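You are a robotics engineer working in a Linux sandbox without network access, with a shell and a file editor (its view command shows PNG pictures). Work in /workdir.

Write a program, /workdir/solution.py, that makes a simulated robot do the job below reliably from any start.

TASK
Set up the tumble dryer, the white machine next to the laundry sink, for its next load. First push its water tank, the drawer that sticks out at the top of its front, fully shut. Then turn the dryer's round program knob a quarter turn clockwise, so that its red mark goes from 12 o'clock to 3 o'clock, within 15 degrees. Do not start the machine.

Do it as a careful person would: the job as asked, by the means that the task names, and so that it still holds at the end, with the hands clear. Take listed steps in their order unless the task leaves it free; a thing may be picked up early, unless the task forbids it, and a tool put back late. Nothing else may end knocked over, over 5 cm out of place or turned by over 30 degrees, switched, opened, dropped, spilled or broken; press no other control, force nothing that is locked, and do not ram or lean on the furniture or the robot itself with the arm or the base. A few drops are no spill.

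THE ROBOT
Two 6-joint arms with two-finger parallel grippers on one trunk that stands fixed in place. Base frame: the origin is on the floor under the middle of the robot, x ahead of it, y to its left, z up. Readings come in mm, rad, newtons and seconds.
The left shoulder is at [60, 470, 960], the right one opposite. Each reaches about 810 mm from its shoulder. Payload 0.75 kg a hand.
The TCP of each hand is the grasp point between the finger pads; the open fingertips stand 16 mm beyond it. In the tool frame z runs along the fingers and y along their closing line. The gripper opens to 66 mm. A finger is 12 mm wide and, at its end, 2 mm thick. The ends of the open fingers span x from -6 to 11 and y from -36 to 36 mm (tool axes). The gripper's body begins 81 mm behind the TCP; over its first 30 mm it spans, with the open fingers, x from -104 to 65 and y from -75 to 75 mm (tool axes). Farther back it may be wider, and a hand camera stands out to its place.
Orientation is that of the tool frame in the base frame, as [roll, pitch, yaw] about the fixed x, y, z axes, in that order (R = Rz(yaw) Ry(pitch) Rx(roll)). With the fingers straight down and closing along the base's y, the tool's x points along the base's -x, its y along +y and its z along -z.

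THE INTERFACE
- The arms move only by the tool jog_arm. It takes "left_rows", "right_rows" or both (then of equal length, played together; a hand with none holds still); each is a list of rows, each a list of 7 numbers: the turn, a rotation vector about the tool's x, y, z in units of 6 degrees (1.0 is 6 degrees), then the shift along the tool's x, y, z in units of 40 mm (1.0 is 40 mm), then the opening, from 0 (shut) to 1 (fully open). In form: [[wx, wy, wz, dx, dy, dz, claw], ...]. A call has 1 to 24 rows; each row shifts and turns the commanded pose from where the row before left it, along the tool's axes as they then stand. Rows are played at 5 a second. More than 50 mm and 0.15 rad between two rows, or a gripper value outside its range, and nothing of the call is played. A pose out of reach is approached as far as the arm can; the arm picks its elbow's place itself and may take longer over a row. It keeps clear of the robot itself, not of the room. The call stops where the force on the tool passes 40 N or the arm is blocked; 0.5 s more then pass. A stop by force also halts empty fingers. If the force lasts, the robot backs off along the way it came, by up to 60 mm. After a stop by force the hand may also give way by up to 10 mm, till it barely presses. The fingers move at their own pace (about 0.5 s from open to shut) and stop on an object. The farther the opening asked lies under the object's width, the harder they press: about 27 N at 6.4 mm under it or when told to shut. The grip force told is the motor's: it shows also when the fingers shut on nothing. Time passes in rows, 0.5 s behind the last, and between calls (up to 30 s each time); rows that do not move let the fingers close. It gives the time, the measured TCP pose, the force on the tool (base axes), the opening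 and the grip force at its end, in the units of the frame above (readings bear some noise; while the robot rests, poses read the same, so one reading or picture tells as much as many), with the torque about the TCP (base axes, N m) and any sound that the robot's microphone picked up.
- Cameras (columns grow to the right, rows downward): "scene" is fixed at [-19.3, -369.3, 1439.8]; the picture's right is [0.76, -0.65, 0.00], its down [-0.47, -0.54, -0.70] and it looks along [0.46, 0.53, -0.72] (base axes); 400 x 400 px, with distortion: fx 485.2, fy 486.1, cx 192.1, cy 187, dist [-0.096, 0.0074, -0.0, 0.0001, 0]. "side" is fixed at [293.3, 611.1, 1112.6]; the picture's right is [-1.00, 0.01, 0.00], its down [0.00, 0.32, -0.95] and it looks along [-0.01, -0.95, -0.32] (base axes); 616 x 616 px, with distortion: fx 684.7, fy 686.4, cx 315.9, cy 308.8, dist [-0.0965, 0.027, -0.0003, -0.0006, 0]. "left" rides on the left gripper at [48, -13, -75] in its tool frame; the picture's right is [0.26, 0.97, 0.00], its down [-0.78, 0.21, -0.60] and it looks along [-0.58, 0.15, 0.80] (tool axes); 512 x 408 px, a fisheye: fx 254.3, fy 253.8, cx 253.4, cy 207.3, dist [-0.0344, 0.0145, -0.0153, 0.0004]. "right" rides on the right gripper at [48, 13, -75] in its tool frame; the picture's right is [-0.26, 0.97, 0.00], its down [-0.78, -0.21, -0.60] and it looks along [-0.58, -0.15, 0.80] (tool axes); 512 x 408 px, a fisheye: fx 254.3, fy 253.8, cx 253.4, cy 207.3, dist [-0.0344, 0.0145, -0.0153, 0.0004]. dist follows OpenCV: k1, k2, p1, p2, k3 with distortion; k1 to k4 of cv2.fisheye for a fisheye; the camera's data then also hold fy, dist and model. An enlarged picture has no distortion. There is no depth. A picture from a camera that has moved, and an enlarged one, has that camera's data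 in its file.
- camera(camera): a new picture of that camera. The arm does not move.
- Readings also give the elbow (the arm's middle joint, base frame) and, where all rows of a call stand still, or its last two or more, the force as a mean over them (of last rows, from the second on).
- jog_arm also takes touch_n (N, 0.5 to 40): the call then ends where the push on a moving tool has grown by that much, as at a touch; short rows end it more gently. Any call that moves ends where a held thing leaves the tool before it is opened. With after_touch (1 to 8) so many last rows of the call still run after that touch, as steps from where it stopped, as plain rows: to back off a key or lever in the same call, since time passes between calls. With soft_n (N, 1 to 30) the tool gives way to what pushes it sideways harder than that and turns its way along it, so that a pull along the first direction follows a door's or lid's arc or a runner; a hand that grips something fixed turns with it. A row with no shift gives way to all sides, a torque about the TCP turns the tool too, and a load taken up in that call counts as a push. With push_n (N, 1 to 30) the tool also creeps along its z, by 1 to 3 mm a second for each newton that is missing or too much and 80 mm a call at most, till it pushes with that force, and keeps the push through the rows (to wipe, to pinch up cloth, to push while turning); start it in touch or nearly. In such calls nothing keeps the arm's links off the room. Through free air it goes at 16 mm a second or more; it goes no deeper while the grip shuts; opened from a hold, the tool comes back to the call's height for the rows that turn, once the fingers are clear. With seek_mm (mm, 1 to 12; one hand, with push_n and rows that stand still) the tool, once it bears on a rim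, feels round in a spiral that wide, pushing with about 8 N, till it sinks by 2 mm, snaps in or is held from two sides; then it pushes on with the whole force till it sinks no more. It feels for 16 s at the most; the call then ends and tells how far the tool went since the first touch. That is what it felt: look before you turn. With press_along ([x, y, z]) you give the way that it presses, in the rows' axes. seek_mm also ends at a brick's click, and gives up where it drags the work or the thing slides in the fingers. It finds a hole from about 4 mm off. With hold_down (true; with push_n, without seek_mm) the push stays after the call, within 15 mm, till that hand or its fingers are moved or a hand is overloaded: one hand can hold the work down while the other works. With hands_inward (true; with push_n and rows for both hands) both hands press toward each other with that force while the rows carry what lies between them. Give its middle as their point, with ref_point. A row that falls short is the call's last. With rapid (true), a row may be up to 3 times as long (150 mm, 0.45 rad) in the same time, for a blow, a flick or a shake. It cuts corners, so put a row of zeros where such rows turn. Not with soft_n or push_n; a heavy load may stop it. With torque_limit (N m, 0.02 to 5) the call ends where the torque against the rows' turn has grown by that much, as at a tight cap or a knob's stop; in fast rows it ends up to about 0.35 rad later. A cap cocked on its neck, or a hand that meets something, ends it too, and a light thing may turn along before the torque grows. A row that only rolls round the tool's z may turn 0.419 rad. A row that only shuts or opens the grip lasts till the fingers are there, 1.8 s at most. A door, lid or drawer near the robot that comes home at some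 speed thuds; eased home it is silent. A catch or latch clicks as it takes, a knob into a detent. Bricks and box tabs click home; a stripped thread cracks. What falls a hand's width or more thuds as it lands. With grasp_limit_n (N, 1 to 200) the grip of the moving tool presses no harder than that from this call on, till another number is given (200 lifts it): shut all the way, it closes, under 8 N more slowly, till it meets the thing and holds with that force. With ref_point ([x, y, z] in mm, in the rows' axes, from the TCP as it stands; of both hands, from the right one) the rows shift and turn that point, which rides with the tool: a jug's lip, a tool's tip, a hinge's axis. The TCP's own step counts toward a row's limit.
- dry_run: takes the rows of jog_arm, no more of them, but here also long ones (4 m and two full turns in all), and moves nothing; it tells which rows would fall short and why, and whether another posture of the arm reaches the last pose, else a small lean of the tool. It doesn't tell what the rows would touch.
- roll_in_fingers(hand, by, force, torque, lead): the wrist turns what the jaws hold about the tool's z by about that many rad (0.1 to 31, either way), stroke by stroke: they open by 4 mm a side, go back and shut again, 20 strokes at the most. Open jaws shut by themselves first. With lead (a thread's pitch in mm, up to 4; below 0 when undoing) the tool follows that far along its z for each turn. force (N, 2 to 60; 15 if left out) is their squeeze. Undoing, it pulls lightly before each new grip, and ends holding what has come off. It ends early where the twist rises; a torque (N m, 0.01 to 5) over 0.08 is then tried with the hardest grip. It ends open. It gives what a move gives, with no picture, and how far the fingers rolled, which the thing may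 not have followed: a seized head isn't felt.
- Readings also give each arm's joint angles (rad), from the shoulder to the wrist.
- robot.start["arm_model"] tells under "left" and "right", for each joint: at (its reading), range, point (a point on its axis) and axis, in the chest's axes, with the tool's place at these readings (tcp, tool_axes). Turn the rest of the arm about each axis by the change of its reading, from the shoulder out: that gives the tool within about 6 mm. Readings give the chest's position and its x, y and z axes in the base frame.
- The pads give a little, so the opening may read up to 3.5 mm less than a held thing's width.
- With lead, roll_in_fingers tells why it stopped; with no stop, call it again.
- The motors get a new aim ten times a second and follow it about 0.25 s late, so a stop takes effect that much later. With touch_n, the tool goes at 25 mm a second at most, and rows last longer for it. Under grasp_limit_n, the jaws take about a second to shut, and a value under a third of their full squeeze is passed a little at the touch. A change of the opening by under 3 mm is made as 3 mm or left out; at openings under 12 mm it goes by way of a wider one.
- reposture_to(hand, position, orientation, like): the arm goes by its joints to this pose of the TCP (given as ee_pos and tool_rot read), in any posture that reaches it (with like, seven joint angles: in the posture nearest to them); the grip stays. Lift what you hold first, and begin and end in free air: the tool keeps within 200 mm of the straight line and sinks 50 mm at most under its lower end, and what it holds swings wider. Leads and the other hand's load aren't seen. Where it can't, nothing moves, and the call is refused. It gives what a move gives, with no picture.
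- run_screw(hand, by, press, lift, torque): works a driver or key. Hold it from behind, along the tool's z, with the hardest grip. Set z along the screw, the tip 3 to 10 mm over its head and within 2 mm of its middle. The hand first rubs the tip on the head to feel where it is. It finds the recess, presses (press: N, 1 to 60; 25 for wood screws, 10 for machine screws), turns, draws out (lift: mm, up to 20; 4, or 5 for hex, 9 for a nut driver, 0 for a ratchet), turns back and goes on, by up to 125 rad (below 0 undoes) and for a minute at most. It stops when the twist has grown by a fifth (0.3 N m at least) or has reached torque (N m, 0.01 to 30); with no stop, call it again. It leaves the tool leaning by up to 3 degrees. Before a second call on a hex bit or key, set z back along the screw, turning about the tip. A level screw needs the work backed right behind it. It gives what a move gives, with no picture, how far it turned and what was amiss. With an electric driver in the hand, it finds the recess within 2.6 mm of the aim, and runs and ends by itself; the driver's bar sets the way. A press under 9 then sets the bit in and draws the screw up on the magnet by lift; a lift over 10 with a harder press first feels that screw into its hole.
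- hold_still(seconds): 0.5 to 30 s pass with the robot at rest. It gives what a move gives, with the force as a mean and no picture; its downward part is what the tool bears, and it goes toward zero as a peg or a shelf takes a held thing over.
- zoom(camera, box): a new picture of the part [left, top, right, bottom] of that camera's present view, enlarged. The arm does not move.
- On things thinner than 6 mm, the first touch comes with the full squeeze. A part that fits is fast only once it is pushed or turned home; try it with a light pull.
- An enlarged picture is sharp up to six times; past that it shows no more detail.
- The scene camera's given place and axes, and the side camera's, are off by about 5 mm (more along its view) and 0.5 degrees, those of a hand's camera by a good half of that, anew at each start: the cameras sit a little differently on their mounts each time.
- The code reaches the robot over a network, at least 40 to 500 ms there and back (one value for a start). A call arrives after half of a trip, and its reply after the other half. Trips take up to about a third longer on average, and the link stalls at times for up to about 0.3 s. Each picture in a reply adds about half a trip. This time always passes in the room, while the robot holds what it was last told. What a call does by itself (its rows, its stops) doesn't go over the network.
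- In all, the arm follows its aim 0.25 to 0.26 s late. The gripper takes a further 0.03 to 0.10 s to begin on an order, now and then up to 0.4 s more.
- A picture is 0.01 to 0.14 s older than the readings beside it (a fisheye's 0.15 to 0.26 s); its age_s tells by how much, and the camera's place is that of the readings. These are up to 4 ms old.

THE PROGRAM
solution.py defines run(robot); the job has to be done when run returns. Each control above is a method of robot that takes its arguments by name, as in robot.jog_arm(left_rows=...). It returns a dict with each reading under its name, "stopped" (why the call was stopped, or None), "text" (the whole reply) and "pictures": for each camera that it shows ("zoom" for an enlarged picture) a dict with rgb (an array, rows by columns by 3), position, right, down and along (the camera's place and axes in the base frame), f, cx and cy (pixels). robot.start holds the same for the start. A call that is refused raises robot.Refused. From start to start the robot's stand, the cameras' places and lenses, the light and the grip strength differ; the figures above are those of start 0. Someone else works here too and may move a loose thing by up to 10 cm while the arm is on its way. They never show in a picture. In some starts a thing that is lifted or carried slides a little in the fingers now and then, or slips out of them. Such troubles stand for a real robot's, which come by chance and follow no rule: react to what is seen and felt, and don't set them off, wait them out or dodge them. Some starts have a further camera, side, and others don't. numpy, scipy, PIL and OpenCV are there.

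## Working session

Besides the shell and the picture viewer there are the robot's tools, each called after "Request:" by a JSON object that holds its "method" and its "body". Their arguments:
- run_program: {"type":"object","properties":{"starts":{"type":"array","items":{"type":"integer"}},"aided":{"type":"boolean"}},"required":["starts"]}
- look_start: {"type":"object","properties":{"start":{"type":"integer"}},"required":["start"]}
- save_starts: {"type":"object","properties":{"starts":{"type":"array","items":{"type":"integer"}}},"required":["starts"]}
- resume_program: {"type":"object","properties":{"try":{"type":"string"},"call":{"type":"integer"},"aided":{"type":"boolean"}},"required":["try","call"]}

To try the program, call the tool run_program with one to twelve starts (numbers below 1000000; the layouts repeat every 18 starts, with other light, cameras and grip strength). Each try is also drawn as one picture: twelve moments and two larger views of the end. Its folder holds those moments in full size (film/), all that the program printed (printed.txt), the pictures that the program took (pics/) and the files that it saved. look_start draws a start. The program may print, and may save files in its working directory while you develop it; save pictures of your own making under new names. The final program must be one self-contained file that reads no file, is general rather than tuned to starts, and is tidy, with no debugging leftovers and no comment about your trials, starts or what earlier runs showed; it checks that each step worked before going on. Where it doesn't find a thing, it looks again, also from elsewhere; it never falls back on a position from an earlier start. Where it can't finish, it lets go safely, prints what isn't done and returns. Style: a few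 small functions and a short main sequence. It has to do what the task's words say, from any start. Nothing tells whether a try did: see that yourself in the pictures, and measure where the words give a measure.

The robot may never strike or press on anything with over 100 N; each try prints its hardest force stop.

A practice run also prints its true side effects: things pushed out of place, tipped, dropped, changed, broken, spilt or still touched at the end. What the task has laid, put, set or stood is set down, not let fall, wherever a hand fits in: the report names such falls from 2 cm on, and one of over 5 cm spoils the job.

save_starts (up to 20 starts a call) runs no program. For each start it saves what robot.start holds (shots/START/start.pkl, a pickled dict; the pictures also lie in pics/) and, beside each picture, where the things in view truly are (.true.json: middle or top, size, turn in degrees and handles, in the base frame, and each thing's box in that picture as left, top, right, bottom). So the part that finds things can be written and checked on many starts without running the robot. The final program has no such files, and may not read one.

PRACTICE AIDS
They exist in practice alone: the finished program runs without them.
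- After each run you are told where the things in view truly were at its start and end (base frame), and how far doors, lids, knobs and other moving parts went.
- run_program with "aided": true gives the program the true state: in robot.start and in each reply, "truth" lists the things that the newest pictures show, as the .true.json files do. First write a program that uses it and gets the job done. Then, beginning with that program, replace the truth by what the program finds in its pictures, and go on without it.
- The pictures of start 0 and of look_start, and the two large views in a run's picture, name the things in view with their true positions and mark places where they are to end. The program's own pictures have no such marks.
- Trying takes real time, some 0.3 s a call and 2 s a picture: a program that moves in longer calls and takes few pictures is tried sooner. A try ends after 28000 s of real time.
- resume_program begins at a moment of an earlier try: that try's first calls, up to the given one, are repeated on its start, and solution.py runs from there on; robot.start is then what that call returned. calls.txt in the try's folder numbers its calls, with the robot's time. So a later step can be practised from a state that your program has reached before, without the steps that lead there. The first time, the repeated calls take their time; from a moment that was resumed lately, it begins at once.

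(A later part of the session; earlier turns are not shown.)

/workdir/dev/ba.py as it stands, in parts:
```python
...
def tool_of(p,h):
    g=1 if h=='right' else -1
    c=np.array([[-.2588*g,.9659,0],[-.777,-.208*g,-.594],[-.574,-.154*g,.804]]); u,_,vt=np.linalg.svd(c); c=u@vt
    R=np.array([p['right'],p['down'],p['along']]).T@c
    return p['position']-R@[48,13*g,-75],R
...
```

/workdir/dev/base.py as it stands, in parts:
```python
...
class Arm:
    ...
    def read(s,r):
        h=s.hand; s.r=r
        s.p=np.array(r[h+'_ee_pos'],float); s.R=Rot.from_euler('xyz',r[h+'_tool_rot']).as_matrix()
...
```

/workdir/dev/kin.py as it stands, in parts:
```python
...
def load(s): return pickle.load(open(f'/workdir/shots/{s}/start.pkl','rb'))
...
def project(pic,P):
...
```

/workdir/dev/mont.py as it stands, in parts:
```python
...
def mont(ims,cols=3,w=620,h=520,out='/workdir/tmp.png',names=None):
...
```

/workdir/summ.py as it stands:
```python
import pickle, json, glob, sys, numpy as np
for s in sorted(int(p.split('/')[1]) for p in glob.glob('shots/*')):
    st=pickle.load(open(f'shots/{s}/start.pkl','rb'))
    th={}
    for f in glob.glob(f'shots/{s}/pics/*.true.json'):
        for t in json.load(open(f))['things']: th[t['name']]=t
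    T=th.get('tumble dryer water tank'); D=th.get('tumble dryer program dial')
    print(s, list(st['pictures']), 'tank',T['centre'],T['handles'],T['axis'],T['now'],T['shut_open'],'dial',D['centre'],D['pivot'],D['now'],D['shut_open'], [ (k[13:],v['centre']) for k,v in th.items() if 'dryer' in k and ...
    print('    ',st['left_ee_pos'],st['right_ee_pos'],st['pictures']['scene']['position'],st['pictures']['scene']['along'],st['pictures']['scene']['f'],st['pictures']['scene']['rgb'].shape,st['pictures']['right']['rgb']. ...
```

View /workdir/tmp.png

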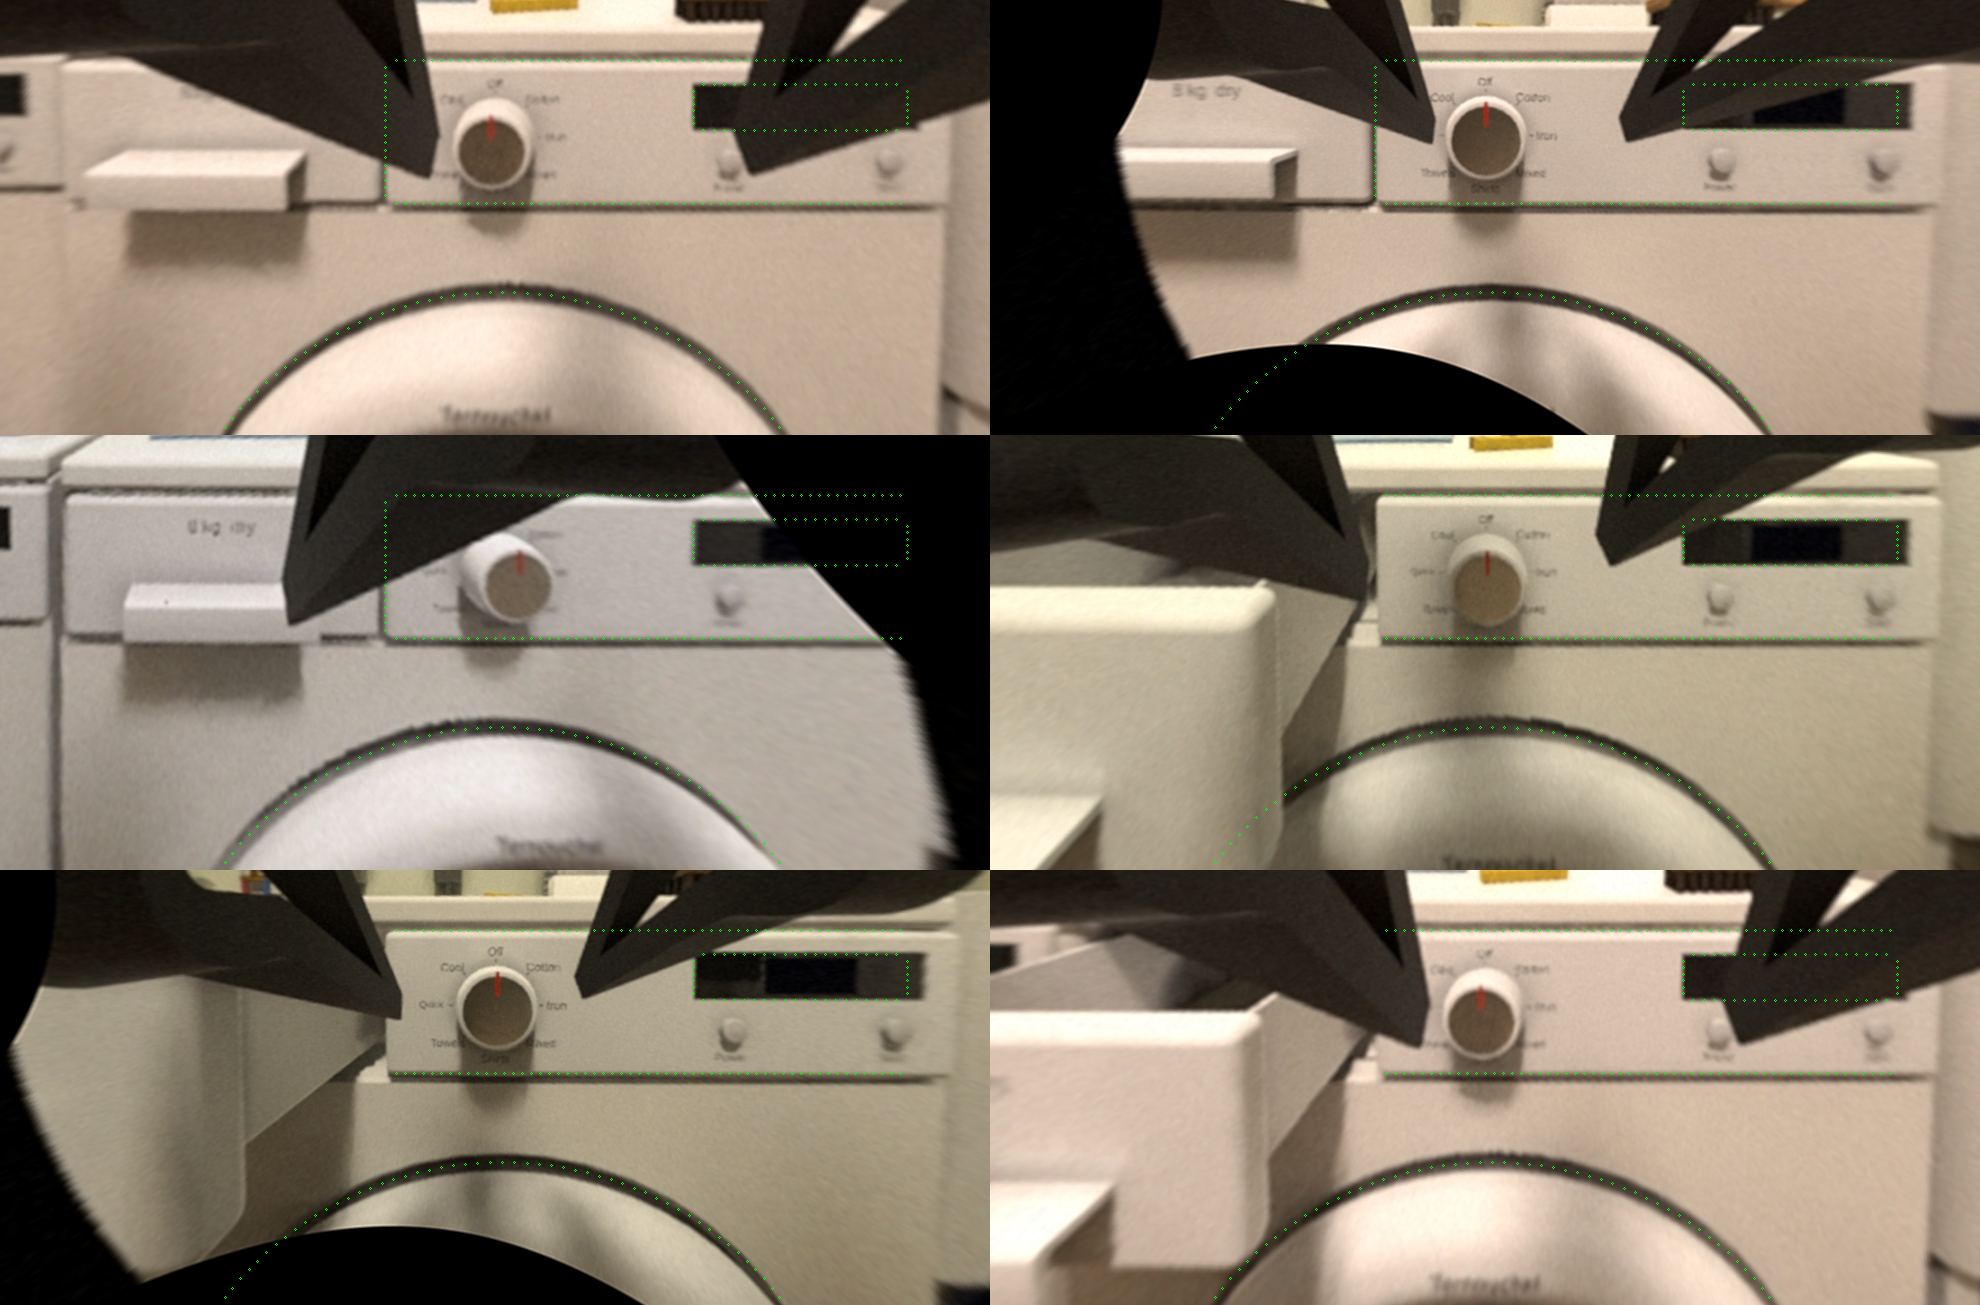

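Request:
{"method": "save_starts", "body": {"starts": [18,19,20,21,22,23]}}

```text
shots/18: start.pkl, pics/000_scene.true.json, pics/000_right.true.json, pics/000_left.true.json, pics/000_side.true.json
shots/19: start.pkl, pics/000_scene.true.json, pics/000_right.true.json, pics/000_left.true.json, pics/000_side.true.json
shots/20: start.pkl, pics/000_scene.true.json, pics/000_right.true.json, pics/000_left.true.json, pics/000_side.true.json
shots/21: start.pkl, pics/000_scene.true.json, pics/000_right.true.json, pics/000_left.true.json, pics/000_side.true.json
shots/22: start.pkl, pics/000_scene.true.json, pics/000_right.true.json, pics/000_left.true.json, pics/000_side.true.json
shots/23: start.pkl, pics/000_scene.true.json, pics/000_right.true.json, pics/000_left.true.json, pics/000_side.true.json
```

```bash
cd /workdir/dev; cat > t2.py <<'E'
from ba import *
ims=[];names=[]
for s in range(12):
    p=load(s)['pictures']['right']; tcp,R=tool_of(p,'right')
    im=cv2.resize(p['rgb'][120:230,150:370,::-1],None,fx=3,fy=3,interpolation=cv2.INTER_CUBIC)
    im=(255*(im/255.)**.6).astype(np.uint8)
    for y in (-33,33):
        for x,z in ((-6,16),(6,16),(0,0)):
            u,v=project(p,tcp+R@[x,y,z])[0]; cv2.circle(im,(int((u-150+.5)*3),int((v-120+.5)*3)),2,(0,255,0),-1)
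    ims.append(im);names.append(s)
mont(ims,3,660,330,names=names)
E
python3 t2.py; cd ..; python3 summ.py | tail -12 | cut -c1-200
```

```text
18 ['scene', 'right', 'left', 'side'] tank [453.0, 28.0, 768.0] [[357.0, 36.0, 751.0]] [-1.0, 0.06, 0.0] 120.0 [0.0, 200.0] dial [479.0, -157.0, 776.0] [489.0, -158.0, 776.0] -0.0 [0.0, 315.0] [('powe
     [394.7, 137.7, 975.9] [387.5, -273.6, 950.5] [-111.8 -398.8 1356.6] [ 0.6239  0.5217 -0.5819] 415.2 (400, 400, 3) (408, 512, 3) [0.0, -0.0, 960.2] [60.0, 470.0, -48.1] [60.0, -470.0, -48.0]
19 ['scene', 'right', 'left', 'side'] tank [431.0, 50.0, 768.0] [[335.0, 42.0, 751.0]] [-0.99, -0.1, 0.0] 120.0 [0.0, 200.0] dial [487.0, -129.0, 776.0] [497.0, -128.0, 776.0] -0.0 [0.0, 315.0] [('pow
     [390.0, 150.0, 950.0] [379.6, -174.7, 971.6] [ -67.4  445.9 1311.6] [ 0.5207 -0.6787 -0.5179] 497.2 (400, 400, 3) (408, 512, 3) [-0.1, -0.0, 960.0] [60.0, 470.0, -48.1] [60.0, -470.0, -48.0]
20 ['scene', 'right', 'left', 'side'] tank [432.0, 80.0, 768.0] [[336.0, 75.0, 751.0]] [-1.0, -0.07, 0.0] 120.0 [0.0, 200.0] dial [482.0, -100.0, 776.0] [492.0, -100.0, 776.0] -0.0 [0.0, 315.0] [('pow
     [401.0, 117.9, 959.1] [430.6, -246.5, 972.3] [-276.  -648.6 1608.3] [ 0.5118  0.6142 -0.6007] 510.9 (400, 400, 3) (408, 512, 3) [0.1, -0.0, 960.0] [60.0, 470.0, -48.1] [60.0, -470.0, -48.0]
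21 ['scene', 'right', 'left', 'side'] tank [460.0, 55.0, 768.0] [[364.0, 54.0, 751.0]] [-1.0, -0.02, 0.0] 120.0 [0.0, 200.0] dial [501.0, -128.0, 776.0] [512.0, -127.0, 776.0] -0.0 [0.0, 315.0] [('pow
     [397.8, 129.3, 953.5] [325.6, -139.6, 1015.1] [ 537.2 -773.5 1600. ] [-0.2148  0.6982 -0.6829] 510.9 (400, 400, 3) (408, 512, 3) [-0.0, 0.1, 959.9] [60.0, 470.0, -48.0] [60.0, -470.0, -48.1]
22 ['scene', 'right', 'left', 'side'] tank [441.0, 29.0, 768.0] [[344.0, 25.0, 751.0]] [-1.0, -0.05, 0.0] 120.0 [0.0, 200.0] dial [488.0, -152.0, 776.0] [498.0, -152.0, 776.0] -0.0 [0.0, 315.0] [('pow
     [403.9, 109.4, 964.6] [443.2, -308.3, 950.6] [   4.7  313.5 1415. ] [ 0.4371 -0.554  -0.7085] 499.3 (400, 400, 3) (408, 512, 3) [-0.1, -0.1, 960.1] [60.0, 470.0, -48.1] [60.0, -470.0, -48.0]
23 ['scene', 'right', 'left', 'side'] tank [395.0, 61.0, 768.0] [[298.0, 62.0, 751.0]] [-1.0, 0.0, 0.0] 120.0 [0.0, 200.0] dial [432.0, -122.0, 776.0] [443.0, -122.0, 776.0] -0.0 [0.0, 315.0] [('power
     [328.1, 133.5, 987.1] [359.3, -213.3, 947.6] [  14.  -417.4 1438.5] [ 0.3419  0.6107 -0.7142] 449.6 (400, 400, 3) (408, 512, 3) [-0.1, 0.0, 959.9] [60.0, 470.0, -48.0] [60.0, -470.0, -48.1]
```

View /workdir/tmp.png

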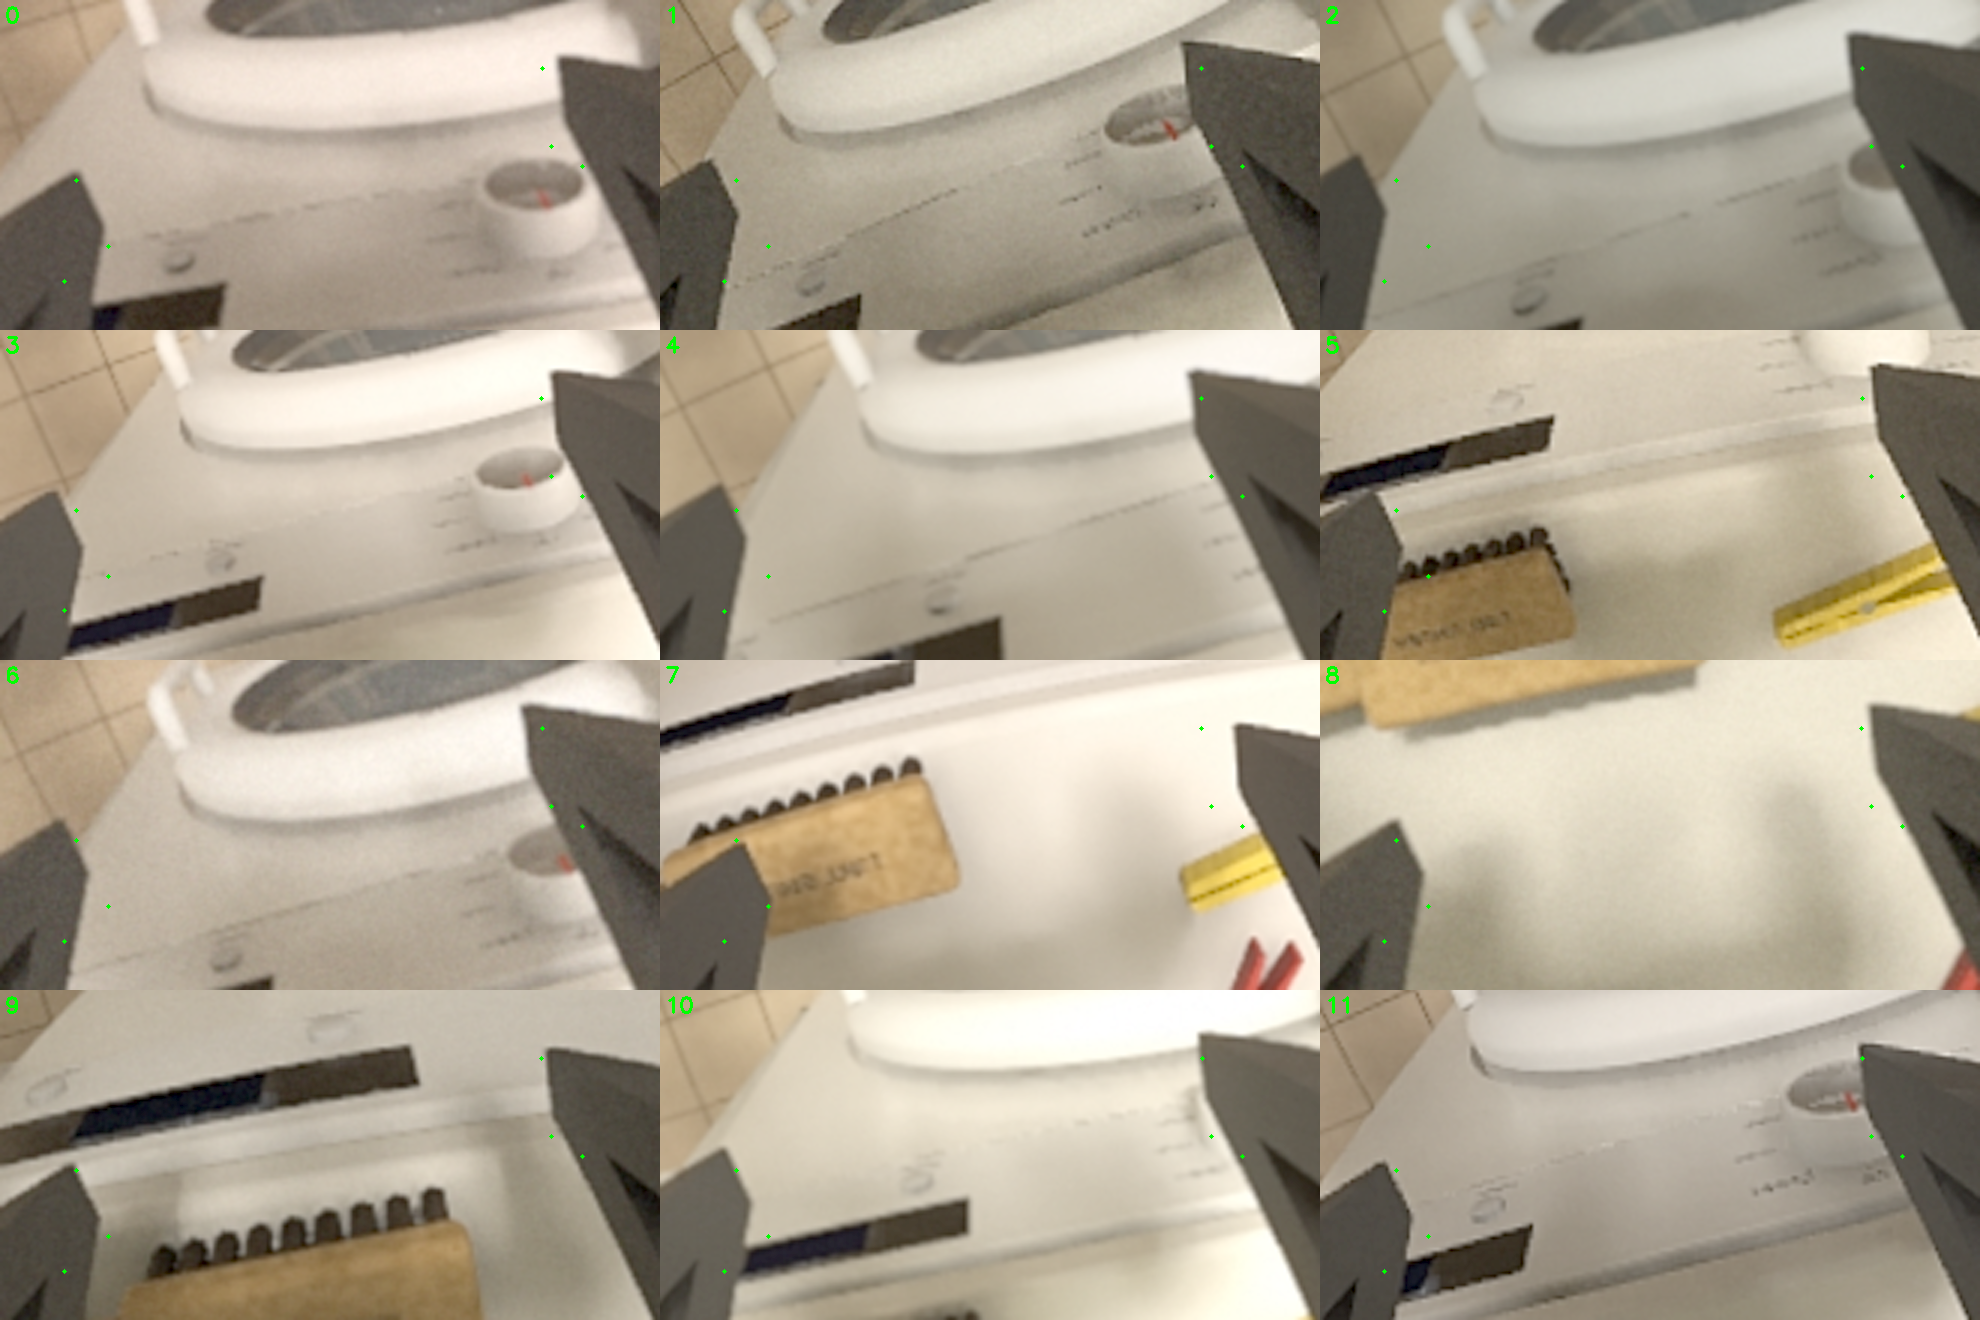

